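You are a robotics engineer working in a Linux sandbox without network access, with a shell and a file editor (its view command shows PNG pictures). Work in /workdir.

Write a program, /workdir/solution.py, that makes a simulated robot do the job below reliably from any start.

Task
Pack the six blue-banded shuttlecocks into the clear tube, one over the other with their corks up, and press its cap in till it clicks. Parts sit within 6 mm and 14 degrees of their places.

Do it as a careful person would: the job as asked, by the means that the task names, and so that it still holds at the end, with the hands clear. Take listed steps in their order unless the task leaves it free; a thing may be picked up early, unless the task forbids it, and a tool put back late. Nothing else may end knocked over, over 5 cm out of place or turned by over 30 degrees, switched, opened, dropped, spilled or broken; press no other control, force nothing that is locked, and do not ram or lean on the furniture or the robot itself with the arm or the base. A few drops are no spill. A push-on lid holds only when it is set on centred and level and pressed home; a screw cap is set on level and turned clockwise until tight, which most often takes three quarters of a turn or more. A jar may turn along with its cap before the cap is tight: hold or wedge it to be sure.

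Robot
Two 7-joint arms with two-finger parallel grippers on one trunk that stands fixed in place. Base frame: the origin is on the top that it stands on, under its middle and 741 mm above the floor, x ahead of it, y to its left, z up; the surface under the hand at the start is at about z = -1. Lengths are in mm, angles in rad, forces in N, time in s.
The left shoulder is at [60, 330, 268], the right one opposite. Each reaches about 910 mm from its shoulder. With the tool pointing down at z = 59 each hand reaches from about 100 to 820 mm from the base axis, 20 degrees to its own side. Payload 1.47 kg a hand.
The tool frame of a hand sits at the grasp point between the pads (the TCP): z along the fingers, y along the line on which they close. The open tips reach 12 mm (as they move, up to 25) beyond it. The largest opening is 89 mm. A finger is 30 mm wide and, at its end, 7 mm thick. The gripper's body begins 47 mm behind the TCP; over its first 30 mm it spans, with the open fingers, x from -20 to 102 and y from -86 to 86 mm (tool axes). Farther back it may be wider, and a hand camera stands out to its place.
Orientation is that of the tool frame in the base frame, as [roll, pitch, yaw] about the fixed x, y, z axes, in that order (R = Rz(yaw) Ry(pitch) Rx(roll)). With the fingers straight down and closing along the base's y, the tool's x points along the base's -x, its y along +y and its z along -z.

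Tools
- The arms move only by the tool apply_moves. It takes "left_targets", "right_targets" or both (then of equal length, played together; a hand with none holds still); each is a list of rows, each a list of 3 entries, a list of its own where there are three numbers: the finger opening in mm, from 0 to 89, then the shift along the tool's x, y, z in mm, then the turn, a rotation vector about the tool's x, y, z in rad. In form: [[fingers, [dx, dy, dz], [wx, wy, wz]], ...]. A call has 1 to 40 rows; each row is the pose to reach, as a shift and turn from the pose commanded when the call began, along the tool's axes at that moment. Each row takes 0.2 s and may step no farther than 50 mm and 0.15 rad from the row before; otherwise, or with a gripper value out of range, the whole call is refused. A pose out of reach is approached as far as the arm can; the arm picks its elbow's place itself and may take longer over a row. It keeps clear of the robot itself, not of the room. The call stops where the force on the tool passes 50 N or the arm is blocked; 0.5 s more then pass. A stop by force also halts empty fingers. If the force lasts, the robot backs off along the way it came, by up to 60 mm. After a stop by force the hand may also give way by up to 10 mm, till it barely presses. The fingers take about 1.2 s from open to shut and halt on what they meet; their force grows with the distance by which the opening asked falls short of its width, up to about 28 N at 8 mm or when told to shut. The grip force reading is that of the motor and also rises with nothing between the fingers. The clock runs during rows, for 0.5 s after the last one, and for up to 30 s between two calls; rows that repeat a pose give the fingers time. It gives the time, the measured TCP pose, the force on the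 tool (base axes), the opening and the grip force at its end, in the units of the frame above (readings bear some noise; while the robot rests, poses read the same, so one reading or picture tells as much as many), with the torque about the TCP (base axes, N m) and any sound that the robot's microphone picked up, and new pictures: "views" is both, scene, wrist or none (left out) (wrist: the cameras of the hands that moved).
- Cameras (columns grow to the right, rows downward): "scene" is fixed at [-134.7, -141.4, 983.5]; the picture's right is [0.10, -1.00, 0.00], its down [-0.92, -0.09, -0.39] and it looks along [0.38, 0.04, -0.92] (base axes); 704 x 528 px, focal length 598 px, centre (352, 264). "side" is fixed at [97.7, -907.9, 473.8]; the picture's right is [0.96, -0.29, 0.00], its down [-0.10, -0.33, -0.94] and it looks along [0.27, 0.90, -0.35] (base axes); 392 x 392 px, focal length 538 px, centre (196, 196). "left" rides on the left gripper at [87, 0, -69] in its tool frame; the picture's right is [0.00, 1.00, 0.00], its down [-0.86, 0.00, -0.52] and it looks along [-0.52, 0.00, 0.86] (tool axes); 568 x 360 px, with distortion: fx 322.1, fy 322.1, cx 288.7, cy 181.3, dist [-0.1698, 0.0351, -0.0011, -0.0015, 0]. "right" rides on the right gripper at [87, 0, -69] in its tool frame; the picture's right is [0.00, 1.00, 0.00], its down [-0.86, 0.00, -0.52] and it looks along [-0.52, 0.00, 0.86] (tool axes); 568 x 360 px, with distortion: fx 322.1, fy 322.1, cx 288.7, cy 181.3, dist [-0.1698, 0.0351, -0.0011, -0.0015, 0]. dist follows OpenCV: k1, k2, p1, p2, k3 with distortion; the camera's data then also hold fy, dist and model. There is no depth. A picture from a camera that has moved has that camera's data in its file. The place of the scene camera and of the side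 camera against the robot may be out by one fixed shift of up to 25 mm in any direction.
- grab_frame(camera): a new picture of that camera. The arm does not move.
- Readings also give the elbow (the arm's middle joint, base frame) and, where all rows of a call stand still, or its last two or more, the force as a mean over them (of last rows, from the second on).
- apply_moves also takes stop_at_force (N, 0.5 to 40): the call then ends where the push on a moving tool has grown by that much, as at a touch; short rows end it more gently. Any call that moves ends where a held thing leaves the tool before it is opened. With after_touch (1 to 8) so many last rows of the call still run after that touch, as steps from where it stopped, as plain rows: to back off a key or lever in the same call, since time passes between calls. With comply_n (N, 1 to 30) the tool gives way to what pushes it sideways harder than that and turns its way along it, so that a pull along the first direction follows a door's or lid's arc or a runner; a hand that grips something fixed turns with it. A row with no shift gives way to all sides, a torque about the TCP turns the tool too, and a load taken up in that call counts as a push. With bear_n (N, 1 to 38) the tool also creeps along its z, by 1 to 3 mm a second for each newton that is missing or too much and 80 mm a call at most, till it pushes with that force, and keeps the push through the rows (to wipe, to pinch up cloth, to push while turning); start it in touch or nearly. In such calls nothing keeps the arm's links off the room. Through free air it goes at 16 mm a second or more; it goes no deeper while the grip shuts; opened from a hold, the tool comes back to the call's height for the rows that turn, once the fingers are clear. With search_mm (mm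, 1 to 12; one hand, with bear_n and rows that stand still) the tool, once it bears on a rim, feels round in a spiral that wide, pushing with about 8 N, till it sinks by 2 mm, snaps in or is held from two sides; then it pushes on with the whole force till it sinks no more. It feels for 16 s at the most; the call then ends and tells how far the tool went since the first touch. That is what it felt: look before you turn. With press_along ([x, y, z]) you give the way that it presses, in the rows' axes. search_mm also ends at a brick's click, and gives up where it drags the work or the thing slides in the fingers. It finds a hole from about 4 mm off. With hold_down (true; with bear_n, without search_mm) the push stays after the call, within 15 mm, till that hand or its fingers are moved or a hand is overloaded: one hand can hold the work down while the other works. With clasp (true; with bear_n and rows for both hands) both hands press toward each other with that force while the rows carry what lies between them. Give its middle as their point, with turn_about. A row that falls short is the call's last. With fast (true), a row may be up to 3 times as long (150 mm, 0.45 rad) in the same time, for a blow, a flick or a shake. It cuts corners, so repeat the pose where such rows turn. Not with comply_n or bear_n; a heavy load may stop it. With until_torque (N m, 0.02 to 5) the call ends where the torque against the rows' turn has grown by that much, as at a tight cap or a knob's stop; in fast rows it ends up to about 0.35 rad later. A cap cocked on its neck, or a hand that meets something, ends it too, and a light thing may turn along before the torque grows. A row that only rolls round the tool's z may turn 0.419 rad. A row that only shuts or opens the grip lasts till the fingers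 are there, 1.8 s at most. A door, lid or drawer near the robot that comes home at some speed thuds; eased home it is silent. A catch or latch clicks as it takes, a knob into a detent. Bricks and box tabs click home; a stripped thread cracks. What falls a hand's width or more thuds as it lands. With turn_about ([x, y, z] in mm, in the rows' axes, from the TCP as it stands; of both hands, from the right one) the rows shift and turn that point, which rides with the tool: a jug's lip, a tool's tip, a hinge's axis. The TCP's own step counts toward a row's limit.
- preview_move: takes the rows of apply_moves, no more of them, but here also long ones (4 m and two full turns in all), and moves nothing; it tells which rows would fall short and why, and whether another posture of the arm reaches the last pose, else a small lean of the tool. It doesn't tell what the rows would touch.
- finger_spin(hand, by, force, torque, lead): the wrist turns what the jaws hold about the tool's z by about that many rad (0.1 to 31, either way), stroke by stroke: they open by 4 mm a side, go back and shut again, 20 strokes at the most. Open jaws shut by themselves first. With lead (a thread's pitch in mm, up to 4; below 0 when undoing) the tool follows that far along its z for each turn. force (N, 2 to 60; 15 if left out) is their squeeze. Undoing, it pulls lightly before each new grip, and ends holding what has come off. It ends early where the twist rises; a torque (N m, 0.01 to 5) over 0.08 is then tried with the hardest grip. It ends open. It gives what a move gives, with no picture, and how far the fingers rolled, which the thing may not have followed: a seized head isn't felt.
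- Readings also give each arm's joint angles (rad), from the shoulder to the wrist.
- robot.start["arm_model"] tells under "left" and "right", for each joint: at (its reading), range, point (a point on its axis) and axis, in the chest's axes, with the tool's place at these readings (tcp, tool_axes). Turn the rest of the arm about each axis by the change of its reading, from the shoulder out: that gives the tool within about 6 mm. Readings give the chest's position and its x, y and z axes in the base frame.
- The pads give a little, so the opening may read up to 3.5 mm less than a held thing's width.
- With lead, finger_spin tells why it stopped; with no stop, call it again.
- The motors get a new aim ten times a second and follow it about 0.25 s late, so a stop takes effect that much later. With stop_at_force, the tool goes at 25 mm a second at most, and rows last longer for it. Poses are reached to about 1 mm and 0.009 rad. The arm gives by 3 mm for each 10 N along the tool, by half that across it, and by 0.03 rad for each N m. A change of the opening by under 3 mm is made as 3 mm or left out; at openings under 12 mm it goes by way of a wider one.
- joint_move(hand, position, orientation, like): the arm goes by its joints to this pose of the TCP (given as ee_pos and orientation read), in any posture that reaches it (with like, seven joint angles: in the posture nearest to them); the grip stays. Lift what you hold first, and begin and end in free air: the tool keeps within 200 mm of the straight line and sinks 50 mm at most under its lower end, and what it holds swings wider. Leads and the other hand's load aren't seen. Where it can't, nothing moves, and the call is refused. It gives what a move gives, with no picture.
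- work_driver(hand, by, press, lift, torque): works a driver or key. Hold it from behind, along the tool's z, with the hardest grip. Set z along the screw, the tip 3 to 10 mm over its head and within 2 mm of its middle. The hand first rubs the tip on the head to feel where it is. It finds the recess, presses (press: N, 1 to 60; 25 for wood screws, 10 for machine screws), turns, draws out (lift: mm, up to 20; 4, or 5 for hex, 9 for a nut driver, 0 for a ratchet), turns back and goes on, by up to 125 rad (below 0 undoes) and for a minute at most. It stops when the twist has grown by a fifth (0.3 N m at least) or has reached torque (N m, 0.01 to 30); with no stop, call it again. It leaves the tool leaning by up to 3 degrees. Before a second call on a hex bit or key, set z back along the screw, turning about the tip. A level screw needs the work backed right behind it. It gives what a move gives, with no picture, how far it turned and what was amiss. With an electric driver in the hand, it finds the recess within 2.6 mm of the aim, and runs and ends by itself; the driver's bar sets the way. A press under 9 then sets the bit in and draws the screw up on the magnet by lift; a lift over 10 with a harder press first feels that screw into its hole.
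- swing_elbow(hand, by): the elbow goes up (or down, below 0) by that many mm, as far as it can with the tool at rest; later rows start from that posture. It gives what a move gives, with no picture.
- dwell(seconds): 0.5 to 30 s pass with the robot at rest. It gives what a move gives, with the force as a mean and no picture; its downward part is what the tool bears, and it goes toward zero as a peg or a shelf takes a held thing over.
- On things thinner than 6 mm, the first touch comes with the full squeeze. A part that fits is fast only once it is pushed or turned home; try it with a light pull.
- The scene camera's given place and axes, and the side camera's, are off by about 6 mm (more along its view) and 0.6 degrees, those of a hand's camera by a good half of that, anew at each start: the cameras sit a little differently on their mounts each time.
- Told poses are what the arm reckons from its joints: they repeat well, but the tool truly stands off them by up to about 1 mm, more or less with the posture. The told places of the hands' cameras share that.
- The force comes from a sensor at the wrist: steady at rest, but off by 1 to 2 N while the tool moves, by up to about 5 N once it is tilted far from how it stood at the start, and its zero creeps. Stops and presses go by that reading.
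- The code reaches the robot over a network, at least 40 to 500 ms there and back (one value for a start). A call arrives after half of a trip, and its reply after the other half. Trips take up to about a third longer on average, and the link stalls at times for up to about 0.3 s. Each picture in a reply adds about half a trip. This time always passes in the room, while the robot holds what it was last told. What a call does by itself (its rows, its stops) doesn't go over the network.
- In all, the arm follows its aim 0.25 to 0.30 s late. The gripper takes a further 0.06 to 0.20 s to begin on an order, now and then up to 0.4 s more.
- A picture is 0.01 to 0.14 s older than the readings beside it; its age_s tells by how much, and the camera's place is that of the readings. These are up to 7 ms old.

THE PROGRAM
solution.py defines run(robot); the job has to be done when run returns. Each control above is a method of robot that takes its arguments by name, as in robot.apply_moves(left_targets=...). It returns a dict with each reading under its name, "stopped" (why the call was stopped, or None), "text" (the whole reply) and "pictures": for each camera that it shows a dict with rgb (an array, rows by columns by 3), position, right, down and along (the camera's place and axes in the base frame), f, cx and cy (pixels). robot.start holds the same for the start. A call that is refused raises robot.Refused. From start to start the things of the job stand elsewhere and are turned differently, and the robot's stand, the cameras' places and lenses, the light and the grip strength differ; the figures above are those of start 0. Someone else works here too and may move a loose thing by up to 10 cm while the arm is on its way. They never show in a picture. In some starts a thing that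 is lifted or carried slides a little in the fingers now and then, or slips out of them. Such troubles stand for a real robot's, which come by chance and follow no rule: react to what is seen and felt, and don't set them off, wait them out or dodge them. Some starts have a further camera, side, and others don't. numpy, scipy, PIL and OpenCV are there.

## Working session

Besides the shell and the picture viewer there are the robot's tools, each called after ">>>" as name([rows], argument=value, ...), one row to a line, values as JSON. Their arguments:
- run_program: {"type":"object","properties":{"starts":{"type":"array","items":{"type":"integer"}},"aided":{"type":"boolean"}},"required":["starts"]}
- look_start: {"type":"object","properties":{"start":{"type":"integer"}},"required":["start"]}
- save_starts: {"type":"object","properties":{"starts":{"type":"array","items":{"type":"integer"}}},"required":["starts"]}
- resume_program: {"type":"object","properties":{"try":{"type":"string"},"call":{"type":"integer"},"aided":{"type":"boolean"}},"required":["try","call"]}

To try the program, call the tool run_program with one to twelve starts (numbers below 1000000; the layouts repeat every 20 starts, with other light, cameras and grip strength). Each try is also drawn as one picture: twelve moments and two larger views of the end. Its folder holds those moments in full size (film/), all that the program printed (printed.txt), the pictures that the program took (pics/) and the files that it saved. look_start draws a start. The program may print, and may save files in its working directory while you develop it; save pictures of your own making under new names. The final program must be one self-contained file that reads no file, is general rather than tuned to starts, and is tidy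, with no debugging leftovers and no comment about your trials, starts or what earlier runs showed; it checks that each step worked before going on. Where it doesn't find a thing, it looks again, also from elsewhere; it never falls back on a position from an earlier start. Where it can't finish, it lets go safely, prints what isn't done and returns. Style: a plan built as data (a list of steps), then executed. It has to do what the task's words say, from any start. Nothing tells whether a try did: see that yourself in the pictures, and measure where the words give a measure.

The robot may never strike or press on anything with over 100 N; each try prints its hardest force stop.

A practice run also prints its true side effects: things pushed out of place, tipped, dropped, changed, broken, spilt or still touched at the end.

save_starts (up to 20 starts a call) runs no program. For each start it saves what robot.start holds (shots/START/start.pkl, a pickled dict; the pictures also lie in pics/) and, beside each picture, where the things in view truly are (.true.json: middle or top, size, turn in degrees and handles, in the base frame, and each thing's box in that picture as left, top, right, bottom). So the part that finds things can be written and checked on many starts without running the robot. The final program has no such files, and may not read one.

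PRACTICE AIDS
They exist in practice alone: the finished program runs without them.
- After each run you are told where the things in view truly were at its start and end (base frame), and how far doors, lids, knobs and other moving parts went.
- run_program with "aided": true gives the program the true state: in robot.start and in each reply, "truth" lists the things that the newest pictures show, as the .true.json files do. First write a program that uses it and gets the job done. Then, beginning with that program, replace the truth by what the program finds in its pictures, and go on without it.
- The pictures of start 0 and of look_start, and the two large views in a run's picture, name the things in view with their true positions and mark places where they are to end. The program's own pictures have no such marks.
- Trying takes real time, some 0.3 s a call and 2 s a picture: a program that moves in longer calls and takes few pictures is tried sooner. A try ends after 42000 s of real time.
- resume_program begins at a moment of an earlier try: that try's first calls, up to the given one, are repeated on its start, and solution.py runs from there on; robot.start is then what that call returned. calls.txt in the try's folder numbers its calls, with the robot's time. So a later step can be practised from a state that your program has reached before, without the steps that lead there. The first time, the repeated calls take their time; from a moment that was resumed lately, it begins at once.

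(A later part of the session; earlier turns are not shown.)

```bash
cd /workdir/dev; cat p2_move.py; cat build.sh log.sh logger.py pics.py ed.py lib.py
```

```text
# ---------------------------------------------------------------- the arms

# Balls that cover a hand, in the tool's frame: x, y, z and radius.
HAND_BALLS = np.array([(0, -26, 10, 15), (0, 26, 10, 15), (0, -36, -25, 18), (0, 36, -25, 18), (0, -52, -65, 26),
                       (0, 52, -65, 26), (0, 0, -80, 40), (0, 0, -115, 58), (0, 0, -175, 50), (0, 0, -240, 55),
                       (55, 0, -90, 25), (87, 0, -69, 24)], float)
WRIST_BEHIND, WRIST_ASIDE = 247.0, 76.0
FOREARM_SLOPE, MOST_ROLL = -0.8, 2.5


class Setback(Exception):
    """A step went wrong; it may be tried again after a new look."""


def pose_of(place, facing, tilt=0.0):
    """A pose: the TCP's place, the bearing of the camera's side, and the fingers' lean toward that side."""
    return np.r_[place, facing, tilt]


def axes_of(pose):
    facing, tilt = pose[3:]
    return np.column_stack([heading(facing, tilt), heading(facing - np.pi / 2), heading(facing, tilt - np.pi / 2)])


def pose_with(point, place, facing, tilt=0.0):
    """The pose that brings a point of the tool's frame to a place."""
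    return pose_of(place - axes_of(pose_of(place, facing, tilt)) @ point, facing, tilt)


def raised(pose, by):
    return pose_of(pose[:3] + by * UP, *pose[3:])


def drawn_back(pose, by):
    return pose_with(by * UP, pose[:3], *pose[3:])


class Hand:
    def __init__(self, robot, side):
        self.robot, self.side = robot, side
        model = robot.start["arm_model"][side]
        self.shoulder = np.add(model["point"][1], robot.start["chest position"])
        self.mounts = []
        roll = robot.start[f"{side}_joint angles"][6] * np.sign(model["axis"][6][2])
        self.note(robot.start, self.reach_bearing(robot.start[f"{side}_ee_pos"]) + roll)
        self.opening = min(self.width, 89.0)

    def note(self, reply, facing):
        self.place = np.array(reply[f"{self.side}_ee_pos"], float)
        self.axes = Rotation.from_euler("xyz", reply[f"{self.side}_orientation"]).as_matrix()
        self.width = float(reply[f"{self.side}_gripper_width"])
        self.elbow_swing = reply[f"{self.side}_joint angles"][2]
        facing += wrap(bearing(self.axes[:, 1]) + np.pi / 2 - facing)
        self.pose = pose_of(self.place, facing, np.arcsin(self.axes[2, 0]))

    @property
    def holds(self):
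        return self.width > self.opening + 2

    def reach_bearing(self, place):
        return bearing(place[:3] - self.shoulder)

    def unwound(self, pose):
        """The same pose, with its facing counted from the middle of the wrist's range."""
        middle = self.reach_bearing(pose)
        return pose_of(pose[:3], middle + wrap(pose[3] - middle), pose[4])

    def wrist(self, pose):
        """With the elbow up: about where the wrist is, and which way the forearm points."""
        along = axes_of(pose)[:, 2]
        behind = pose[:3] - WRIST_BEHIND * along
        forearm = heading(self.reach_bearing(behind), FOREARM_SLOPE)
        return behind - WRIST_ASIDE * across(along, forearm)[0], forearm

    def strain(self, pose):
        """How far the wrist has to roll for a pose; infinite where the arm would be cramped or stretched."""
        wrist, forearm = self.wrist(pose)
        x, y, z = forearm @ axes_of(pose)
        roll = abs(np.arctan2(y, x))
        return roll if roll < MOST_ROLL and z < 0.9 and 125 < apart(wrist, self.shoulder) < 600 else np.inf

    def balls(self, pose):
        """Balls that cover the hand and the end of the forearm: x, y, z and radius."""
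        wrist, forearm = self.wrist(pose)
        hand = np.c_[pose[:3] + HAND_BALLS[:, :3] @ axes_of(pose).T, HAND_BALLS[:, 3]]
        return np.vstack([hand, np.r_[wrist, 75], np.r_[wrist - 100 * forearm, 60]])

    def way(self, poses, step, swing):
        """Poses a row apart through the given ones, on arcs round the shoulder, with a rest at each."""
        way = [self.pose]
        for goal in map(self.unwound, poses):
            ends = np.array([[apart(p, self.shoulder), self.reach_bearing(p), *p[2:]] for p in (way[-1], goal)])
            change = (ends[1] - ends[0]) * [1, ends[:, 0].max(), 1, 1, 1]
            count = int(max(np.linalg.norm(change[:3]) / step, np.linalg.norm(change[3:]) / swing)) + 1
            way += [np.r_[(self.shoulder + radius * heading(angle))[:2], rest]
                    for radius, angle, *rest in np.linspace(*ends, count + 1)[1:]] + [goal]
        return way[1:]

    def targets(self, way):
        rows = [[float(self.opening), ((pose[:3] - self.place) @ self.axes).tolist(),
                 turn_of(self.axes.T @ axes_of(pose)).tolist()] for pose in way]
        return {f"{self.side}_targets": rows}

    def reaches(self, *poses):
        return "would fall short" not in self.robot.preview_move(**self.targets(self.way(poses, 120, 0.6)))["text"]

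    def move(self, *poses, step=40.0, **options):
        """Goes through the poses and returns the last reply. Any stop but a touch that was asked for is a setback."""
        way = self.way(poses, step, 0.13)
        for part in np.array_split(way, (len(way) + 39) // 40):
            reply = self.robot.apply_moves(**self.targets(part), **options)
            self.note(reply, (part[:, 3].min() + part[:, 3].max()) / 2)
            if reply["stopped"] and "as was asked" in reply["stopped"]:
                break
            if reply["stopped"] or "out of reach" in reply["text"]:
                raise Setback(reply["stopped"] or "a pose is out of reach")
        return reply

    def grip(self, opening):
        self.opening = opening
        still = [float(opening), [0, 0, 0], [0, 0, 0]]
        self.note(self.robot.apply_moves(**{f"{self.side}_targets": [still, still]}), self.pose[3])

    def raise_elbow(self):
        if abs(self.elbow_swing) > 0.9:
            self.note(self.robot.swing_elbow(hand=self.side, by=200), self.pose[3])

    def look(self):
        """A view from the hand's camera, set right by the fingers in its first pictures."""
        picture = self.robot.grab_frame(camera=self.side)["pictures"][self.side]
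        if len(self.mounts) < 3 and not self.holds:
            mount = fit_mount(View(picture), self.place, self.axes, self.width)
            self.mounts += [] if mount is None else [mount]
            print("      mount", mount)  #dev
        view = View(picture, self.axes @ np.median(self.mounts or [np.zeros(3)], axis=0))
        inner, tip = self.width / 2 - 1, fingertip(self.width) + 2
        finger = np.array([(x, inner + y, z) for x in (-17, 16) for y, z in ((0, tip), (10, tip), (0, -45), (32, -45))])
        for side in (1, -1):
            view.hide(self.place + (finger * [1, side, 1]) @ self.axes.T)
        return view


# ---------------------------------------------------------------- the room

BOARD_SLOPE, BOARD_HEIGHT = 1.0, 245.0
# The robot's camera post as upright columns: x, y, radius and top.
POST = [(0, 0, 52, 62), (35, 3, 44, 100), (-30, 0, 45, 900)]


class Room:
    """What stands on the table, as last seen."""

    def __init__(self, rim, views, shoulders):
        self.rim, self.table = rim, rim[2] - TUBE_HEIGHT
        self.shuttles, self.cap = [], None
        self.open_table = find_open_table(views, self.table)
        self.fixtures = POST + [(*rim[:2], 38, rim[2] + 2), (*rim[:2], 45, self.table + 78)]
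        self.fixtures += [(*shoulder[:2], *size) for shoulder in shoulders for size in ((64, 20), (52, 340))]

    def is_open(self, place):
        """Whether a loose thing can be at this place."""
        return self.open_table[cell_of(place)] > 5 and all(apart(place, fixed) > fixed[2] for fixed in self.fixtures)

    def columns(self, without):
        columns = list(self.fixtures)
        for shuttle in self.shuttles:
            if shuttle is not without:
                columns += [(*shuttle.at(height)[:2], radius, shuttle.at(height)[2] + radius)
                            for height, radius in ((0, 15), (-30, 22), (-60, 33))]
        if self.cap is not None and self.cap is not without:
            columns.append((*self.cap[:2], CAP_RADIUS, self.table + 27))
        return np.array(columns)

    def clearance(self, balls, without):
        """The least gap between the balls and anything in the room but the table and one thing."""
        columns = self.columns(without)
        beside = apart(balls[:, None], columns) - columns[:, 2]
        above = balls[:, 2:3] - columns[:, 3]
        to_columns = np.hypot(np.maximum(beside, 0), np.maximum(above, 0)).min(axis=1)
        height = balls[:, 2] - self.table
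        to_boards = np.maximum(height * np.cos(BOARD_SLOPE) + self.open_table[cell_of(balls)] * np.sin(BOARD_SLOPE),
                               height - BOARD_HEIGHT)
        return np.min(np.minimum(to_columns, to_boards) - balls[:, 3])
#!/bin/sh
cd /workdir/dev
cat p1_see.py p2_move.py p3_job.py > sol.py
if [ "$1" = final ]; then grep -v '#dev$' sol.py > ../solution.py; else cat sol.py $@ logger.py > ../solution.py; fi
#!/bin/sh
# usage: log.sh RUN [width]  : all but the calls
grep -v '^   # ' /workdir/runs/$1/full.txt | cut -c1-${2:-150}


# ---- development only
import pickle, sys, traceback
np.set_printoptions(precision=1, suppress=True, linewidth=200)
class Logged:
    def __init__(s, robot):
        s.r = robot; s.start = robot.start; s.Refused = robot.Refused; s.st = dict(robot.start); s.log = []; s.n = 0; s.hook = None
        s.log.append(('start', dict(s.st)))
    def who(s):
        names = [f.name for f in traceback.extract_stack()[:-2] if f.filename == __file__ and f.name not in ('move', 'look', 'run', 'call')]
        return '/'.join(names[-2:])
    def __getattr__(s, name):
        def call(**k):
            s.n += 1
            r = s.hook(name, k) if s.hook else None
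            if r is None: r = getattr(s.r, name)(**k)
            if name == 'preview_move':
                if 'would fall short' in r['text']: print('   #', s.n, 'preview', r['text'][:300].replace('\n', ' | '))
                return r
            s.st.update(r)
            if r.get('pictures'):
                s.log.append((s.who(), dict(s.st))); print('   #', s.n, 'pic', len(s.log) - 1, s.who(), list(r['pictures']))
            if name != 'grab_frame':
                h = k.get('hand') or ('left' if 'left_targets' in k else 'right'); d = s.st
                R = Rotation.from_euler('xyz', d[h + '_orientation']).as_matrix()
                extra = ['TOUCH' if 'as was asked' in l else l[:170] for l in r['text'].split('\n') if not l.startswith(('left_', 'right_', 'chest', 'time')) and 'allow a turn' not in l]
                print('   #', s.n, d['time'], s.who(), h[0], d[h + '_ee_pos'], 'f%.2f t%.2f' % (wrap(bearing(R[:, 1]) + np.pi / 2), np.arcsin(R[2, 0])), 'F', d[h + '_contact_force'], 'w', d[h + '_gripper_width'], 'q', np.array(d[h + '_joint angles']), extra or '')
            return r
        return call
_run = run
def run(robot):
    L = Logged(robot)
    if 'install' in globals(): install(L)
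    import io
    out = io.StringIO()
    with contextlib.redirect_stdout(out):
        try: _run(L)
        except Exception: traceback.print_exc(file=sys.stdout)
    open('full.txt', 'w').write(out.getvalue())
    print('\n'.join(l[:130] for l in out.getvalue().split('\n') if l and not l.startswith(('   ', '=='))))
    pickle.dump(L.log, open('log.pkl', 'wb'))
import sys,pickle,lib,glob
L=pickle.load(open(glob.glob(f'/workdir/runs/{sys.argv[1]}')[0]+'/log.pkl','rb'))
g=lambda i:list(L[i][1]['pictures'].values())[0]['rgb'].copy()
import cv2
ims=[]
for i in sys.argv[2:]:
    a=g(int(i));
    if a.shape[0]>360:a=cv2.resize(a,None,fx=360/a.shape[0],fy=360/a.shape[0],interpolation=cv2.INTER_AREA)
    cv2.putText(a,i,(4,20),0,.7,(255,255,0),2);ims.append(a)
lib.save('a.png',lib.grid(ims,min(3,len(ims))))
def sub(f,*pairs):
    s=open('/workdir/dev/'+f).read()
    for a,b in zip(pairs[::2],pairs[1::2]):
        assert s.count(a)==1,(s.count(a),a)
        s=s.replace(a,b)
    open('/workdir/dev/'+f,'w').write(s)
def between(f,a,b,new):
    s=open('/workdir/dev/'+f).read();i=s.index(a);j=s.index(b,i) if b else len(s)
    open('/workdir/dev/'+f,'w').write(s[:i]+new+s[j:])
import pickle,numpy as np,cv2,json,glob,os
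def load(i): return pickle.load(open(f'/workdir/shots/{i}/start.pkl','rb'))
def loadpic(path):
    p=json.load(open(path.replace('.png','.json')))
    for k in ('position','right','down','along','dist'):
        if k in p: p[k]=np.array(p[k],float)
    p['rgb']=cv2.imread(path)[...,::-1].copy()
    return p
def axes(p): return np.array([p['right'],p['down'],p['along']],float)
def Kd(p):
    return np.array([[p['f'],0,p['cx']],[0,p.get('fy',p['f']),p['cy']],[0,0,1.]]),np.array(p.get('dist',np.zeros(5)),float)
def proj(p,X):
    X=np.asarray(X,float); c=(X-p['position'])@axes(p).T
    x=c[...,0]/c[...,2];y=c[...,1]/c[...,2]
    K,d=Kd(p);r2=x*x+y*y
    s=1+d[0]*r2+d[1]*r2*r2+d[4]*r2**3
    xd=x*s+2*d[2]*x*y+d[3]*(r2+2*x*x);yd=y*s+d[2]*(r2+2*y*y)+2*d[3]*x*y
    return np.stack([K[0,0]*xd+K[0,2],K[1,1]*yd+K[1,2]],-1)
def ray(p,uv):
    K,d=Kd(p);uv=np.asarray(uv,float)
    n=cv2.undistortPointsIter(uv.reshape(-1,1,2),K,d,None,None,(3,50,1e-9)).reshape(-1,2)
    v=np.c_[n,np.ones(len(n))]@axes(p)
    v/=np.linalg.norm(v,axis=1,keepdims=True)
    return v.reshape(uv.shape[:-1]+(3,))
def onz(p,uv,z):
    v=ray(p,uv);return p['position']+v*((z-p['position'][2])/v[...,2:3])
def tri(obs):
    A=np.zeros((3,3));b=np.zeros(3)
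    for p,uv in obs:
        v=ray(p,uv);M=np.eye(3)-np.outer(v,v);A+=M;b+=M@p['position']
    X=np.linalg.solve(A,b)
    return X,[np.round(proj(p,X)-uv,1) for p,uv in obs]
def save(name,rgb,s=1):
    if s!=1: rgb=cv2.resize(rgb,None,fx=s,fy=s,interpolation=cv2.INTER_CUBIC)
    cv2.imwrite('/workdir/tmp/'+name,np.ascontiguousarray(rgb[...,::-1]) if rgb.ndim==3 else rgb)
def grid(ims,n):
    h=max(a.shape[0] for a in ims);w=max(a.shape[1] for a in ims)
    rows=(len(ims)+n-1)//n
    m=np.zeros((rows*h,n*w,3),np.uint8)
    for i,a in enumerate(ims):
        if a.ndim==2:a=np.dstack([a]*3)
        m[i//n*h:i//n*h+a.shape[0],i%n*w:i%n*w+a.shape[1]]=a
    return m
```

```bash
cd /workdir/dev; cat p3_job.py
```

```text
# ---------------------------------------------------------------- the job

WANTED = 6
OPEN, LOOSE, ON_CORK, ON_KNOB = 45.0, 34.0, 22.0, 17.0  # finger openings
CORK_IN_TOOL = np.array([0.0, 0.0, 12.0])
CAP_IN_TOOL = np.array([0.0, 0.0, 30.0])
CAMERA_IN_TOOL = np.array([87.0, 0.0, -69.0])
HOVER, TRAVEL = 50.0, 112.0  # behind a grasp for a close look; over the rim for carrying
MOST_PITCH, SLANT = 0.5, 0.95  # the largest tilt of the hand in the tube, and at the table
# From where the table is looked over: the hand, and how far to the left it goes.
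LOOKOUTS = (("left", 170.0), ("right", -420.0), ("right", -110.0))


class Job:
    def __init__(self, robot):
        self.robot = robot
        self.hands = {side: Hand(robot, side) for side in ("left", "right")}
        self.hand = self.hands["right"]
        self.room = None
        self.scene_shift = None
        self.spots = []
        self.taken_at = None
        self.surveys = self.packed = self.packed_at_most = 0
        self.top_cork = None
        self.capped = self.clicked = False

    # Getting about

    def above(self, pose):
        """The pose at carrying height over a given one, well out from both shoulders."""
        place = np.r_[pose[:2], max(pose[2], (self.room.rim[2] if self.room else TUBE_HEIGHT) + TRAVEL)]
        for hand in self.hands.values():
            place = place + max(190 - apart(place, hand.shoulder), 0) * heading(hand.reach_bearing(place))
        return pose_of(place, *pose[3:])

    def route(self, goal):
        """Up, across and down; a hand that leans far is set upright for the way across."""
        start, end = self.above(self.hand.pose), self.above(goal)
        across_top = [pose_of(pose[:3], pose[3]) for pose in (start, end) if abs(pose[4]) > MOST_PITCH]
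        return [start, *across_top, end, goal]

    def park(self):
        outward = 0.6 * np.sign(self.hand.shoulder[1])
        self.hand.move(*self.route(pose_of(self.hand.shoulder + 330 * heading(outward) + 150 * UP, outward)))

    def use(self, hand):
        if hand is not self.hand:
            self.park()
            self.hand = hand
        return hand

    def merit(self, hand, pose, thing):
        """How much room and ease a hand has on its way down to a pose; below zero where it can't go there."""
        strain = hand.strain(pose)
        if np.isinf(strain):
            return -1.0
        hover = drawn_back(pose, HOVER)
        way = [pose, *np.linspace(hover, self.above(hover), 4)[:3]]
        gap = self.room.clearance(np.vstack([hand.balls(step) for step in way]), thing)
        if gap < 2:
            return -1.0
        return 100 + min(gap, 25) - 3 * strain - 4 * (hand is not self.hand) - 0.02 * apart(pose, hand.shoulder)

    def hover_at_best(self, hands, options, thing):
        """Takes a hand to just short of the best of the poses (each with a cost) and returns that pose."""
        rated = [(merit - cost, hand, pose) for hand in hands for pose, cost in options
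                 if (merit := self.merit(hand, pose, thing)) > 0]
        for merit, hand, pose in sorted(rated, key=lambda entry: -entry[0])[:40]:
            self.use(hand)
            route = self.route(drawn_back(pose, HOVER))
            if hand.reaches(*route, pose):
                print("      chose", hand.side, pose[:3], np.round(pose[3:], 2).tolist(), round(merit), "of", len(rated), "gap", round(self.room.clearance(hand.balls(pose), thing)), "roll", round(hand.strain(pose), 1))  #dev
                hand.move(*route)
                return pose
        raise Setback("no hand has room to get there")

    # Looking

    def look_from_above(self):
        aside = 45.0 * ((self.surveys + 1) % 3 - 1)
        self.surveys += 1
        views = []
        for side, y in LOOKOUTS:
            hand = self.use(self.hands[side])
            hand.opening = OPEN
            hand.move(*self.route(pose_of([430 - abs(aside), y + aside, 440], 0.0, 0.2)))
            views.append(hand.look())
        return views

    def look_into_tube(self, rim):
        pose = pose_with(CAMERA_IN_TOOL, rim + 160 * UP, self.hand.reach_bearing(rim), 0.35)
        near = apart(self.hand.pose, rim) < 70 and self.hand.pose[2] > rim[2] + 50
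        self.hand.move(*([pose] if near else self.route(pose)))
        return self.hand.look()

    def find_tube(self, views, scene):
        rims = [rim for rim in map(find_rim, [*reversed(views), View(scene)]) if rim is not None]
        rim = find_rim(self.look_into_tube(rims[0])) if rims else None
        if rim is None:
            raise Setback("the tube is not to be seen")
        rim_in_scene = find_rim(View(scene))
        if rim_in_scene is not None and apart(rim_in_scene, rim) < 50:
            self.scene_shift = rim - rim_in_scene
        print("      rim", rim, rims, self.scene_shift)  #dev
        self.room = Room(rim, views, [hand.shoulder for hand in self.hands.values()])

    def inspect_tube(self):
        """Sees whether the cap is on the tube and, if it is not, how high the stack is."""
        rim = self.room.rim
        view = self.look_into_tube(rim)
        self.capped = fit_cap(view, rim + CAP_SEAT * UP, (5, 5, 5, 0.01)) is not None
        if not self.capped:
            self.top_cork = find_top_cork(view, rim)
            height = -np.inf if self.top_cork is None else self.top_cork[2] - rim[2]
            self.packed = round(np.clip((height - FIRST_CORK) / STACK_PITCH + 1, self.packed, self.packed_at_most))
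        return view

    def survey(self):
        """Looks over the table from several places and notes all that is on it."""
        views = self.look_from_above()
        scene = self.robot.grab_frame(camera="scene")["pictures"]["scene"]
        if self.room is None:
            self.find_tube(views, scene)
        views.append(self.inspect_tube())
        if self.scene_shift is not None:
            views.append(View(scene, self.scene_shift))
        room = self.room
        room.shuttles = find_shuttles(views, room, lying_too=self.surveys > 1)
        room.cap = None if self.capped else find_cap(views, room)
        if not self.spots:
            homes = [np.r_[shuttle.cork[:2], room.table] for shuttle in room.shuttles]
            self.spots = [(a + b) / 2 for a, b in itertools.combinations_with_replacement(homes, 2)]
        for s in room.shuttles: print("      shuttle", s.cork, s.axis, round(s.blueness, 2), round(s.votes, 2))  #dev

    # Shuttlecocks

    @staticmethod
    def grasps(shuttle):
        """The ways to take a shuttlecock by its cork: pose, cost and how it will sit in the fingers."""
        if shuttle.stands:
            ways = [(facing, tilt, 40 * abs(tilt), Hold(CORK_IN_TOOL, -tilt))
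                    for facing in BEARINGS for tilt in (0.0, -0.25, -0.45)]
        else:
            to_skirt, lying = bearing(-shuttle.axis), np.pi / 2 - LYING_SLOPE
            ways = [(to_skirt, SLANT, 0, Hold(np.array([-5.0, 0.0, 19.0]), lying - SLANT)),
                    (to_skirt, 0.0, 30, Hold(np.array([5.0, 0.0, 15.0]), lying)),
                    (to_skirt + np.pi, 0.0, 30, Hold(np.array([-5.0, 0.0, 15.0]), -lying))]
        return [(pose_with(hold.point, shuttle.cork, facing, tilt), cost, hold) for facing, tilt, cost, hold in ways]

    def take(self, pose, opening, width):
        """Goes down from the close look, shuts the fingers and checks that they hold a thing of that width."""
        hand = self.hand
        hand.move(drawn_back(pose, HOVER - 10), drawn_back(pose, 12), step=15)
        if hand.move(pose, step=2, stop_at_force=3)["stopped"]:
            hand.move(raised(hand.pose, 2))
        self.taken_at = hand.pose
        hand.grip(opening)
        if abs(hand.width - width) > 2.5:
            hand.grip(OPEN)
            raise Setback("the fingers did not shut on it as they should")

    def pick_shuttle(self, shuttle):
        """Takes a shuttlecock if a close look shows its band blue, and returns how it is held."""
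        pose = self.hover_at_best(self.hands.values(), [grasp[:2] for grasp in self.grasps(shuttle)], shuttle)
        seen = fit_shuttle(self.hand.look(), shuttle)
        if seen is None:
            raise Setback("a shuttlecock is not where it was")
        shuttle.cork, shuttle.axis, shuttle.blueness = seen.cork, seen.axis, seen.blueness
        if shuttle.blueness < 0:
            return None
        pose, _, hold = max(self.grasps(shuttle), key=lambda grasp: np.sum(axes_of(grasp[0]) * axes_of(pose)))
        self.take(pose, ON_CORK, 26.6)
        self.packed_at_most = self.packed + 1
        return hold

    def set_down(self, shuttle, hold):
        """Stands a held shuttlecock on a free spot, or else lays it where a slanted hand can take it."""
        stand = abs(hold.pitch) < SLANT + 0.1
        tilt = -hold.pitch if stand else np.sign(hold.pitch) * (np.pi / 2 - LYING_SLOPE) - hold.pitch
        options = []
        for spot, facing in itertools.product(self.spots, BEARINGS):
            axis = axes_of(pose_of(spot, facing, tilt)) @ hold.axis
            cork = spot - SKIRT_FOOT * UP if stand else spot + 35 * heading(bearing(axis)) + (CORK_RADIUS + 0.5) * UP
            if apart(spot, self.room.rim) < 115 or self.room.clearance(np.r_[spot, 45][None], shuttle) < 15:
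                continue
            next_grasp = self.grasps(Shuttle(cork, axis))[0][0]
            ease = 100 if stand else max(self.merit(hand, next_grasp, shuttle) for hand in self.hands.values())
            if ease > 0:
                options.append((pose_with(hold.point, cork, facing, tilt), 0.02 * apart(spot, self.hand.pose) - ease))
        pose = self.hover_at_best([self.hand], options, shuttle)
        self.let_go_at(raised(pose, 1.0))
        shuttle.cork, shuttle.axis = pose[:3] + axes_of(pose) @ hold.point, axes_of(pose) @ hold.axis

    def let_go_at(self, pose):
        self.hand.move(raised(pose, 12), step=15)
        self.hand.move(pose, step=2, stop_at_force=2)
        self.hand.grip(OPEN)
        self.hand.move(drawn_back(self.hand.pose, HOVER), step=15)

    def see_rim_past(self, view, corners):
        """The rim as the working hand sees it past what it holds."""
        view.hide(self.hand.place + corners @ self.hand.axes.T)
        rim = fit_rim(view, self.room.rim, (5, 5, 0.3))
        print("      rim off", None if rim is None else rim - self.room.rim)  #dev
        return self.room.rim if rim is None else rim

    def insert(self, shuttle, hold):
        """Lines the held skirt up with the rim, lowers it as far as the fingers go into the tube and lets go."""
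        hand, rim = self.hand, self.room.rim
        facing = hand.reach_bearing(rim)

        def cork_at(height):
            return pose_with(hold.point + SKIRT_FOOT * hold.axis, rim + (height + SKIRT_FOOT) * UP, facing, -hold.pitch)

        hand.move(*self.route(cork_at(96)))
        for _ in range(4):
            view = hand.look()
            hold = fit_held_shuttle(view, hand.place, hand.axes, hold) if hand.holds else None
            if hold is None:
                raise Setback("the shuttlecock is not to be seen in the fingers")
            if abs(hold.pitch) > MOST_PITCH:
                return self.set_down(shuttle, hold)
            hem = arc(hold.point + SKIRT_FOOT * hold.axis, SKIRT_RADIUS + 3, *across(hold.axis, X))
            rim = self.see_rim_past(view, np.vstack([hem, hold.point]))
            hand.move(cork_at(86))
            hand.move(cork_at(80))
            seat = FIRST_CORK + self.packed * STACK_PITCH
            lowest = max(seat + 1, -35 + 40 * abs(hold.pitch))
            hand.move(cork_at(lowest), step=5, stop_at_force=2.5)
            if hand.pose[2] < cork_at(40)[2]:
                hand.grip(LOOSE)
                self.room.shuttles.remove(shuttle)
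                self.packed += 1
                hand.move(cork_at(50), step=20)
                hand.opening = OPEN
                self.inspect_tube()
                if "side" in self.robot.start["pictures"]: self.robot.grab_frame(camera="side")  #dev
                return None
            hand.move(raised(hand.pose, cork_at(96)[2] - hand.pose[2]), step=10)
        raise Setback("the skirt catches on the rim")

    def pack(self, count):
        """Packs blue-banded shuttlecocks, the nearest first, till the tube holds so many."""
        for _ in range(6):
            if self.packed >= count:
                return
            maybe_blue = [shuttle for shuttle in self.room.shuttles if shuttle.blueness > -0.08]
            if not maybe_blue:
                raise Setback("no further blue-banded shuttlecock is to be seen")
            shuttle = min(maybe_blue, key=lambda s: (s.blueness < 0.08, not s.stands, apart(s.cork, self.room.rim)))
            hold = self.pick_shuttle(shuttle)
            if hold is not None:
                place = self.insert if abs(hold.pitch) < MOST_PITCH else self.set_down
                place(shuttle, hold)
        raise Setback("the stack does not grow")

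    # The cap

    def set_cap(self):
        """Takes the cap by its knob and sets it on the tube, centred and level."""
        if self.capped:
            return
        cap, rim = self.room.cap, self.room.rim
        if cap is None:
            raise Setback("the cap is not to be seen")
        options = [(pose_with(CAP_IN_TOOL, cap, facing), 0) for facing in BEARINGS]
        facing = self.hover_at_best(self.hands.values(), options, cap)[3]
        hand = self.hand
        cap = fit_cap(hand.look(), cap, (5, 5, 0.3, 0.001))
        if cap is None:
            raise Setback("the cap is not where it was")
        self.take(pose_with(CAP_IN_TOOL, cap[:3], facing), ON_KNOB, 23.6)
        hold, facing = Hold((cap[:3] - hand.place) @ hand.axes, 0.0), hand.reach_bearing(rim)

        def cap_at(height):
            return pose_with(hold.point, rim + (CAP_SEAT + height) * UP, facing, -hold.pitch)

        print("      expect", hold.point)  #dev
        hand.move(*self.route(cap_at(90)))
        view = hand.look()
        seen = fit_cap(view, hand.place + hand.axes @ hold.point, (5, 1, 5, 0.1), hand.axes @ hold.axis, hand.axes[:, 1])
        if seen is None or not hand.holds:
            raise Setback("the cap is not to be seen in the fingers")
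        hold = Hold((seen[:3] - hand.place) @ hand.axes, hold.pitch + seen[3])
        print("      held cap", hold)  #dev
        rim = self.see_rim_past(view, arc(hold.point, CAP_RADIUS + 3, X, Y))
        hand.move(cap_at(25))
        hand.move(cap_at(16))
        hand.move(cap_at(-5), step=1, stop_at_force=3)
        print("      cap seat", hand.pose[2] - cap_at(0)[2])  #dev
        hand.grip(LOOSE)
        hand.move(cap_at(30), step=15)
        self.inspect_tube()
        if not self.capped:
            raise Setback("the cap is not on the tube")

    def press_cap(self):
        """Presses on the cap with a fingertip on either side of its knob, no harder than it takes to click."""
        self.set_cap()
        hand, rim = self.hand, self.room.rim
        hand.opening = LOOSE
        touch = pose_with(fingertip(LOOSE) * UP, rim + (CAP_SEAT + CAP_FACE) * UP, hand.reach_bearing(rim))
        hand.move(raised(touch, 35))
        hand.move(raised(touch, -3), step=2, stop_at_force=3)
        print("      touch", hand.pose[2] - touch[2])  #dev
        for force in (10, 16, 22, 30, 38):
            if not self.clicked:
                text = hand.move(*[hand.pose] * 4, bear_n=force)["text"]
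                self.clicked = "snap" in text or "click" in text
        hand.move(raised(touch, 5))  #dev
        hand.move(raised(touch, -5), step=.4, stop_at_force=2)  #dev
        print("      touch", hand.pose[2] - touch[2])  #dev
        hand.move(raised(touch, 35), step=15)
        self.inspect_tube()
        if not (self.capped and self.clicked):
            raise Setback("the cap has not clicked home")

    # Setbacks

    def free_hand(self):
        """Puts back what the hand still holds, and raises it."""
        if self.hand.holds and self.taken_at is not None:
            self.hand.move(*self.route(drawn_back(self.taken_at, HOVER)))
            self.let_go_at(self.taken_at)
        self.hand.move(self.above(self.hand.pose))
        self.hand.opening = OPEN


@dataclass
class Step:
    what: str
    action: Callable
    arguments: tuple = ()
    tries: int = 5


PLAN = [
    Step("look over the table", Job.survey),
    *[Step(f"pack shuttlecock {count}", Job.pack, (count,)) for count in range(1, WANTED + 1)],
    Step("set the cap on the tube", Job.set_cap),
    Step("press the cap in", Job.press_cap),
    Step("take the hands away", Job.park),
]


def carry_out(job, step):
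    """Does a step, with a new look after each setback, and tells whether it got done."""
    for attempt in range(step.tries):
        try:
            if attempt:
                job.free_hand()
                job.survey()
            step.action(job, *step.arguments)
            return True
        except (Setback, job.robot.Refused) as setback:
            print(f"{step.what}: {setback}")
    return False


def run(robot):
    job = Job(robot)
    for number, step in enumerate(PLAN):
        print("==", step.what)  #dev
        if not carry_out(job, step):
            with contextlib.suppress(Setback, robot.Refused):
                job.free_hand()
                job.park()
            print("Not done:", "; ".join(left.what for left in PLAN[number:]))
            return
    print("Done: the shuttlecocks are packed and the cap has clicked home.")
```

```bash
cd /workdir/dev; ls ../runs; ./log.sh 011_start0 170
```

```text
002_start1
003_start0
004_start0
005_start0
006_start0
007_start0
008_start1
008_start13
008_start16
008_start2
008_start4
008_start6
008_start7
008_start8
009_start0
010_start0
011_start0
011_start1
011_start2
011_start4
== look over the table
      mount [ 1.2  3.4 -1.7]
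      mount [-1.  -3.1  4.9]
      mount [-0.9 -3.   4.3]
      mount [-1.2 -2.7  4.8]
      rim [ 361.  -138.5  232.2] [array([ 361.1, -136.8,  234.3]), array([ 362.2, -142.1,  235.5]), array([ 360.1, -132.6,  235.7]), array([ 350.6, -159.9,  246.6])] [ 10
      cap [ 361.1 -138.5  228.2] [ 0.1  0.  -6.9] 0.0 1.0 0.12
      top [-1.6  1.  22.2] 0.77 0.88 -0.57
      cap votes [([130.0, -12.0], 1.76), ([536.0, -296.0], 0.17), ([540.0, -266.0], 0.11)]
      shuttle [ 404.  -238.    70.2] [0. 0. 1.] 0.32 2.05
      shuttle [ 410.  -354.    70.2] [0. 0. 1.] 0.29 1.7
      shuttle [ 206.  -234.    70.2] [0. 0. 1.] 0.2 1.13
      shuttle [368.  -12.   70.2] [0. 0. 1.] -0.13 1.13
      shuttle [ 272.  -362.    70.2] [0. 0. 1.] -0.11 1.02
      shuttle [254.   26.   70.2] [0. 0. 1.] 0.15 0.58
      shuttle [370.  106.   70.2] [0. 0. 1.] 0.09 0.54
      shuttle [ 188.  -132.    70.2] [0. 0. 1.] 0.09 0.52
== pack shuttlecock 1
      chose right [ 406.9 -238.8   81.8] [6.02, -0.25] 107 of 41 gap 28 roll 0.4
      fit [ 405.5 -234.4   70.6] [1.5 3.6 0.4] [0.0, 0.62, 0.48]
      held [ 2.4 -0.3  9.3] [13.9 -0.4  5.5] 0.76
      rim off [-0.7  0.2  0. ]
      held [ 3.1 -0.4  8.5] [10.6 -0.4  5.7] 0.77
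      rim off [-0.4  0.7  0.5]
      held [ 3.8 -0.4  8.1] [ 7.3 -0.1  6.5] 0.84
      rim off [-0.3  0.4  0.7]
      cap [ 361.2 -138.3  228.6] [ 0.2  0.2 -6.6] 0.0 1.0 0.03
      top [  -1.     0.6 -125.3] 0.99 1.0 0.5
== pack shuttlecock 2
      chose left [ 188.  -132.    82.2] [4.97, 0.0] 111 of 99 gap 42 roll 0.0
      mount [ 1.1  2.9 -2. ]
      fit [ 197.6 -132.3   70.1] [ 9.6 -0.3 -0. ] [0.0, 0.68, 0.37]
      held [2.8 0.4 8.8] [-0.3  0.7 -5.2] 0.86
      rim off [-1.2  1.1 -0.2]
      held [ 3.5 -0.1  9.2] [-3.9  0.2 -6. ] 0.8
      rim off [-0.7  0.9 -0.2]
      mount [ 1.2  3.2 -2. ]
      cap [ 360.3 -137.9  228. ] [-0.7  0.6 -7.2] 0.0 1.0 -0.1
      top [  -0.1   -1.1 -106.3] 1.0 1.0 0.25
== pack shuttlecock 3
      chose left [ 206.  -234.    82.2] [4.97, 0.0] 113 of 66 gap 48 roll 0.0
      fit [ 208.4 -235.    70.3] [ 2.4 -1.   0.2] [0.0, 0.63, 0.35]
      held [3.7 0.1 8.1] [-0.5 -0.  -3.8] 0.8
      rim off [-0.9  0.8 -0.2]
      held [3.2 0.2 8.9] [-3.2 -0.4 -5.1] 0.77
      rim off [-0.9  0.9 -0.2]
      held [3.1 0.6 9.1] [-5.6  0.3 -3.4] 0.81
      rim off [-0.9  0.7 -0.1]
      held [ 3.5  0.3 10.3] [-7.5 -0.4 -4.2] 0.83
      rim off [-0.5  0.2  0. ]
pack shuttlecock 3: the skirt catches on the rim
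      cap [ 361.3 -138.9  228.4] [ 0.3 -0.4 -6.8] 0.0 1.0 -0.04
      top [   0.9   -2.8 -109.1] 1.0 1.0 0.59
      cap votes [([132.0, -12.0], 2.75), ([534.0, -298.0], 0.21), ([548.0, -284.0], 0.19)]
      shuttle [ 410.  -352.    70.2] [0. 0. 1.] 0.22 1.4
      shuttle [370.  -16.   70.2] [0. 0. 1.] -0.16 1.27
      shuttle [ 272.  -362.    70.2] [0. 0. 1.] -0.09 1.08
      shuttle [ 196.  -214.    70.2] [0. 0. 1.] 0.25 1.05
      shuttle [376.   98.   70.2] [0. 0. 1.] 0.14 1.03
      shuttle [248.   30.   70.2] [0. 0. 1.] 0.27 0.98
== pack shuttlecock 4
      chose right [ 197.5 -211.4   81.8] [1.05, -0.25] 110 of 69 gap 24 roll 0.2
      fit [ 199.1 -215.4   70.4] [ 3.1 -1.4  0.2] [0.0, 0.84, 0.48]
      held [ 3.  -0.1  9.1] [13.8 -0.5 -1.3] 0.82
      rim off [-0.6 -0.3  0.1]
      held [ 3.1 -0.1  8.8] [11.1 -0.2  0.5] 0.82
      rim off [-0.6  0.5  0.7]
      held [ 3.  -0.3 10. ] [ 8.7 -0.1  1.1] 0.83
      rim off [-0.4  0.5  0.3]
      held [3.1 0.1 9.6] [4.9 0.5 4.7] 0.85
      rim off [-0.5  0.3  0.5]
pack shuttlecock 4: the skirt catches on the rim
pack shuttlecock 4: stopped in row 7 (right hand): the held thing left the tool; the commanded pose is now the measured one
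      cap [ 361.1 -138.2  228.8] [ 0.1  0.3 -6.4] 0.0 1.0 -0.08
      top [  -1.2   -1.8 -106.2] 0.99 1.0 0.62
      cap votes [([132.0, -10.0], 1.76), ([532.0, -318.0], 0.29), ([532.0, -292.0], 0.2)]
      shuttle [ 410.  -354.    70.2] [0. 0. 1.] 0.27 1.79
      shuttle [ 170. -116.   11.] [ 0.9 -0.3 -0.3] 0.8 1.49
      shuttle [ 272.  -364.    70.2] [0. 0. 1.] -0.2 1.38
      shuttle [366.  -12.   70.2] [0. 0. 1.] -0.15 1.25
      shuttle [248.   32.   70.2] [0. 0. 1.] 0.28 0.83
      shuttle [372.  106.   70.2] [0. 0. 1.] 0.11 0.74
      chose right [248.   32.   82.2] [1.05, 0.0] 117 of 116 gap 58 roll 0.0
      fit [250.1  28.5  70.1] [ 2.1 -3.5 -0. ] [0.0, 0.66, 0.36]
      held [ 1.9 -0.1 10.4] [ 0.3 -0.1 -5.6] 0.9
      rim off [-0.3  0.6  0. ]
      cap [ 361.2 -138.6  228.7] [ 0.2 -0.1 -6.4] 0.0 1.0 -0.1
      top [   7.6    1.5 -104.8] 0.89 1.0 0.68
== pack shuttlecock 5
      chose right [ 410.  -354.    82.2] [0.0, 0.0] 118 of 61 gap 95 roll 0.1
      fit [ 413.3 -352.2   70.6] [3.3 1.8 0.5] [0.0, 0.77, 0.32]
      held [2.5 0.  9.9] [ 0.5 -0.  -1.8] 0.88
      rim off [-0.2  0.1 -0. ]
      held [ 2.7 -0.2 10.2] [-1.8  0.4  8. ] 0.86
      rim off [-0.3  0.6  0.1]
      held [ 2.8 -0.1 10. ] [-4.9  0.6  9.6] 0.89
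      rim off [-0.3  0.5  0.2]
      cap [ 361.4 -138.6  228.3] [ 0.4 -0.1 -6.9] 0.0 1.0 -0.1
      top [ -4.9   3.1 -65. ] 0.76 0.88 0.73
== pack shuttlecock 6
      chose right [372.  106.   82.2] [1.05, 0.0] 114 of 118 gap 66 roll 0.1
      fit [375.1 100.5  70.8] [ 3.1 -5.5  0.6] [0.0, 0.7, 0.36]
      held [ 1.8 -0.  10.6] [ 0.4 -0.   4.2] 0.91
      rim off [0.  0.3 0. ]
      cap [ 361.2 -138.2  228.3] [ 0.2  0.3 -6.9] 0.0 1.0 -0.11
      top [ -5.4   1.9 -55.4] 0.81 1.0 0.74
== set the cap on the tube
      chose right [132.  -10.   37.7] [0.26, 0.0] 102 of 12 gap 12 roll 1.1
      cap [131.8 -10.    8. ] [-0.2 -0.   0.4] -0.0 1.0 0.72
      expect [-0.   0.5 29.6]
      cap [ 361.7 -139.4  319.6] [-0.5  0.4 -4.1] -1.3 1.0 0.68
      held cap Hold(point=array([-0.2, -0.1, 33.7]), pitch=np.float64(-0.02313144477447553), skew=0.0)
      rim off [-0.3  0.3  0.3]
      cap seat 0.20684364630011487
      cap [ 361.1 -138.   235.4] [0.1 0.5 0.3] -0.1 1.0 0.71
== press the cap in
      touch 1.942433084653942
      touch 1.1424330846539306
      cap [ 360.7 -138.2  234.1] [-0.3  0.3 -1.1] -0.0 1.0 0.71
== take the hands away
Done: the shuttlecocks are packed and the cap has clicked home.
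```

```bash
cd /workdir/dev; cat t5.py t8.py; grep -n 'pic\|held' ../runs/011_start0/full.txt | cut -c1-120 | head -70
```

```text
from p1_see import *
import p1_see as M
import lib,time,pickle,copy
np.set_printoptions(precision=2,suppress=True,linewidth=200)
def tool(d,h): return np.array(d[h+'_ee_pos']),Rotation.from_euler('xyz',d[h+'_orientation']).as_matrix(),d[h+'_gripper_width']
def draw(p,v,outl,box=(200,60,390,330),s=3):
    im=cv2.resize(p['rgb'][box[1]:box[3],box[0]:box[2]],None,fx=s,fy=s,interpolation=cv2.INTER_CUBIC)
    for l in outl:
        for q in v.project(l): cv2.circle(im,tuple(np.round((q-box[:2]+.5)*s-.5).astype(int).tolist()),1,(255,0,0),-1)
    return im
if __name__=='__main__':
  L=pickle.load(open('../runs/005_start0/log.pkl','rb'));h='right';m=None;ims=[]
  for tag,d in L:
    if not tag: continue
    p=d['pictures'][h];t,R,w=tool(d,h)
    if tag=='hover':
        mm,sh=fit_mount(View(p),t,R,w);print('mount',mm,sh)
        if m is None:m=mm
    v=View(p,R@m)
    if tag in('hover','low','shut','lift','over'):
        g=np.r_[t[:2],71] if tag in('hover','low') else t+15*R[:,2]
        c,sh=v.fit(v.light,lambda c:cork_outline(v.eye,c,UP),g,[10,10,10],(10,4,2),.05)
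        print(tag,c,R.T@(c-t),round(sh,2))
        if len(ims)<10: ims.append(draw(p,v,cork_outline(v.eye,c,UP)+skirt_outline(v.eye,c,UP)+[band_outline(v.eye,c,UP,BAND_FOOT)]))
    if tag in('over','in','out'):
        r,sh=fit_rim(v,np.array([361,-138,231.]));print('   rim',tag,r,round(sh,2))
  lib.save('a.png',lib.grid([ims[i] for i in(0,1,3,4,5,7,8,9)],4),.85)
from t5 import *
L=pickle.load(open('../runs/005_start0/log.pkl','rb'));h='right';m=np.array([-1.06,-2.94,4.44]);ims=[]
for tag,d in L:
    if not tag: continue
    p=d['pictures'][h];t,R,w=tool(d,h);v=View(p,R@m)
    if tag=='hover':
        c,sh=v.fit(v.light,lambda c:cork_outline(v.eye,c,UP),np.r_[t[:2],71],[10,10,.1],(10,4,2),.05);print(tag,c,band_colour(v,c,UP))
    if tag=='low': print('   expect',R.T@(c-t))
    if tag in('low','shut','lift','over','in'):
        t0=time.time();x,sh=fit_held_shuttle(v,t,R,np.array([0,0,15.]),0.)
        ax=np.array([np.sin(x[3]),x[4],np.cos(x[3])]);hem=x[:3]+72*ax
        print('  ',tag,x[:3],(x[3:]*57.3).round(1),'hem',hem,round(sh,2),round(time.time()-t0,2))
        if tag=='over':
            c=t+R@x[:3];a=-R@ax
            v.hide(np.concatenate([arc(c-72*a,35,X,Y),dome_outline(v.eye,c,a)]))
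            r,sh=fit_rim(v,np.array([361,-138,233.2]),(5,5,.1));print('      rim',r,round(sh,2),'off',R.T@(t+R@hem-r))
            ims.append(draw(p,v,[l[::2] for l in thread_outline(v.eye,c,a)+rib_outline(v.eye,c,a,x[5])]))
lib.save('a.png',lib.grid(ims,3),.85)
4:   # 3 pic 1 survey/look_from_above ['left']
8:   # 6 pic 2 survey/look_from_above ['right']
11:   # 8 pic 3 survey/look_from_above ['right']
13:   # 9 pic 4 carry_out/survey ['scene']
15:   # 11 pic 5 find_tube/look_into_tube ['right']
19:   # 13 pic 6 inspect_tube/look_into_tube ['right']
33:   # 15 35.4 pick_shuttle/hover_at_best r [417.5, -241.2, 129.1] f-0.26 t-0.25 F [0.2, 0.0, 0.1] w 45.2 q [ 0.2 -0.  
34:   # 16 pic 7 pack/pick_shuttle ['right']
36:   # 17 37.1 pick_shuttle/take r [411.8, -236.5, 94.2] f-0.26 t-0.25 F [0.1, -0.1, 0.2] w 45.2 q [ 0.2  0.  -0.   2.4
37:   # 18 39.2 pick_shuttle/take r [408.4, -234.9, 82.0] f-0.26 t-0.25 F [-0.1, 0.2, 0.0] w 45.2 q [ 0.2  0.1 -0.   2.4
40:   # 21 pic 8 pack/insert ['right']
41:      held [ 2.4 -0.3  9.3] [13.9 -0.4  5.5] 0.76
47:   # 26 pic 9 pack/insert ['right']
48:      held [ 3.1 -0.4  8.5] [10.6 -0.4  5.7] 0.77
54:   # 31 pic 10 pack/insert ['right']
55:      held [ 3.8 -0.4  8.1] [ 7.3 -0.1  6.5] 0.84
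63:   # 38 pic 11 inspect_tube/look_into_tube ['right']
66:   # 39 pic 12 pack/insert ['side']
70:   # 42 79.3 pick_shuttle/hover_at_best l [187.9, -132.2, 131.8] f-1.31 t0.00 F [-0.3, 0.1, 0.1] w 44.8 q [ 0.7  0.2 
71:   # 43 pic 13 pack/pick_shuttle ['left']
74:   # 44 81.3 pick_shuttle/take l [198.1, -132.4, 94.1] f-1.31 t-0.00 F [0.2, 0.2, 0.0] w 44.8 q [ 0.7  0.3  0.6  2.2 
75:   # 45 83.3 pick_shuttle/take l [197.4, -132.5, 82.4] f-1.30 t0.00 F [0.1, -0.2, 0.1] w 44.8 q [ 0.7  0.3  0.6  2.2 
78:   # 48 pic 14 pack/insert ['left']
79:      held [2.8 0.4 8.8] [-0.3  0.7 -5.2] 0.86
85:   # 53 pic 15 pack/insert ['left']
86:      held [ 3.5 -0.1  9.2] [-3.9  0.2 -6. ] 0.8
94:   # 60 pic 16 inspect_tube/look_into_tube ['left']
98:   # 61 pic 17 pack/insert ['side']
101:   # 63 115.2 pick_shuttle/hover_at_best l [206.5, -234.4, 132.4] f-1.31 t-0.00 F [0.0, 0.0, 0.1] w 45.2 q [ 0.8  0.
102:   # 64 pic 18 pack/pick_shuttle ['left']
104:   # 65 117.0 pick_shuttle/take l [208.6, -234.5, 93.7] f-1.31 t-0.00 F [-0.2, 0.1, 0.0] w 45.2 q [ 0.8  0.6  0.6  1
105:   # 66 118.9 pick_shuttle/take l [207.6, -234.7, 82.3] f-1.31 t-0.00 F [0.0, 0.2, 0.0] w 45.2 q [ 0.8  0.6  0.6  1.
108:   # 69 pic 19 pack/insert ['left']
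109:      held [3.7 0.1 8.1] [-0.5 -0.  -3.8] 0.8
115:   # 74 pic 20 pack/insert ['left']
116:      held [3.2 0.2 8.9] [-3.2 -0.4 -5.1] 0.77
122:   # 79 pic 21 pack/insert ['left']
123:      held [3.1 0.6 9.1] [-5.6  0.3 -3.4] 0.81
129:   # 84 pic 22 pack/insert ['left']
130:      held [ 3.5  0.3 10.3] [-7.5 -0.4 -4.2] 0.83
144:   # 96 pic 23 survey/look_from_above ['left']
147:   # 99 pic 24 survey/look_from_above ['right']
149:   # 101 pic 25 survey/look_from_above ['right']
150:   # 102 pic 26 carry_out/survey ['scene']
152:   # 104 pic 27 inspect_tube/look_into_tube ['right']
164:   # 106 181.2 pick_shuttle/hover_at_best r [203.8, -200.1, 130.6] f1.04 t-0.25 F [0.0, -0.2, 0.2] w 45.6 q [ 0.6 -0
165:   # 107 pic 28 pack/pick_shuttle ['right']
167:   # 108 182.9 pick_shuttle/take r [202.6, -210.2, 93.6] f1.05 t-0.25 F [0.1, -0.2, 0.0] w 45.6 q [ 0.6 -0.6  0.2  3
168:   # 109 185.1 pick_shuttle/take r [200.3, -212.6, 82.1] f1.04 t-0.26 F [0.4, -0.3, 0.2] w 45.2 q [ 0.6 -0.6  0.2  3
171:   # 112 pic 29 pack/insert ['right']
172:      held [ 3.  -0.1  9.1] [13.8 -0.5 -1.3] 0.82
178:   # 117 pic 30 pack/insert ['right']
179:      held [ 3.1 -0.1  8.8] [11.1 -0.2  0.5] 0.82
185:   # 122 pic 31 pack/insert ['right']
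186:      held [ 3.  -0.3 10. ] [ 8.7 -0.1  1.1] 0.83
192:   # 127 pic 32 pack/insert ['right']
193:      held [3.1 0.1 9.6] [4.9 0.5 4.7] 0.85
200:   # 132 212.7 carry_out/free_hand r [235.9, -186.9, 344.3] f0.95 t-0.22 F [-0.1, -0.5, 0.2] w 21.2 q [ 0.5 -0.7  0.
201:pack shuttlecock 4: stopped in row 7 (right hand): the held thing left the tool; the commanded pose is now the measu
205:   # 136 pic 33 survey/look_from_above ['left']
208:   # 139 pic 34 survey/look_from_above ['right']
210:   # 141 pic 35 survey/look_from_above ['right']
211:   # 142 pic 36 carry_out/survey ['scene']
213:   # 144 pic 37 inspect_tube/look_into_tube ['right']
224:   # 146 243.6 pick_shuttle/hover_at_best r [248.9, 31.3, 132.0] f1.04 t0.00 F [-0.2, -0.1, 0.3] w 45.2 q [ 0.7 -0.1
225:   # 147 pic 38 pack/pick_shuttle ['right']
227:   # 148 245.3 pick_shuttle/take r [250.2, 29.6, 94.2] f1.04 t0.00 F [-0.2, -0.3, 0.2] w 44.8 q [ 0.7  0.   0.4  2.5
228:   # 149 247.5 pick_shuttle/take r [250.2, 27.5, 82.3] f1.05 t0.00 F [-0.1, 0.0, 0.2] w 44.8 q [ 0.7  0.   0.4  2.5 
231:   # 152 pic 39 pack/insert ['right']
232:      held [ 1.9 -0.1 10.4] [ 0.3 -0.1 -5.6] 0.9
```

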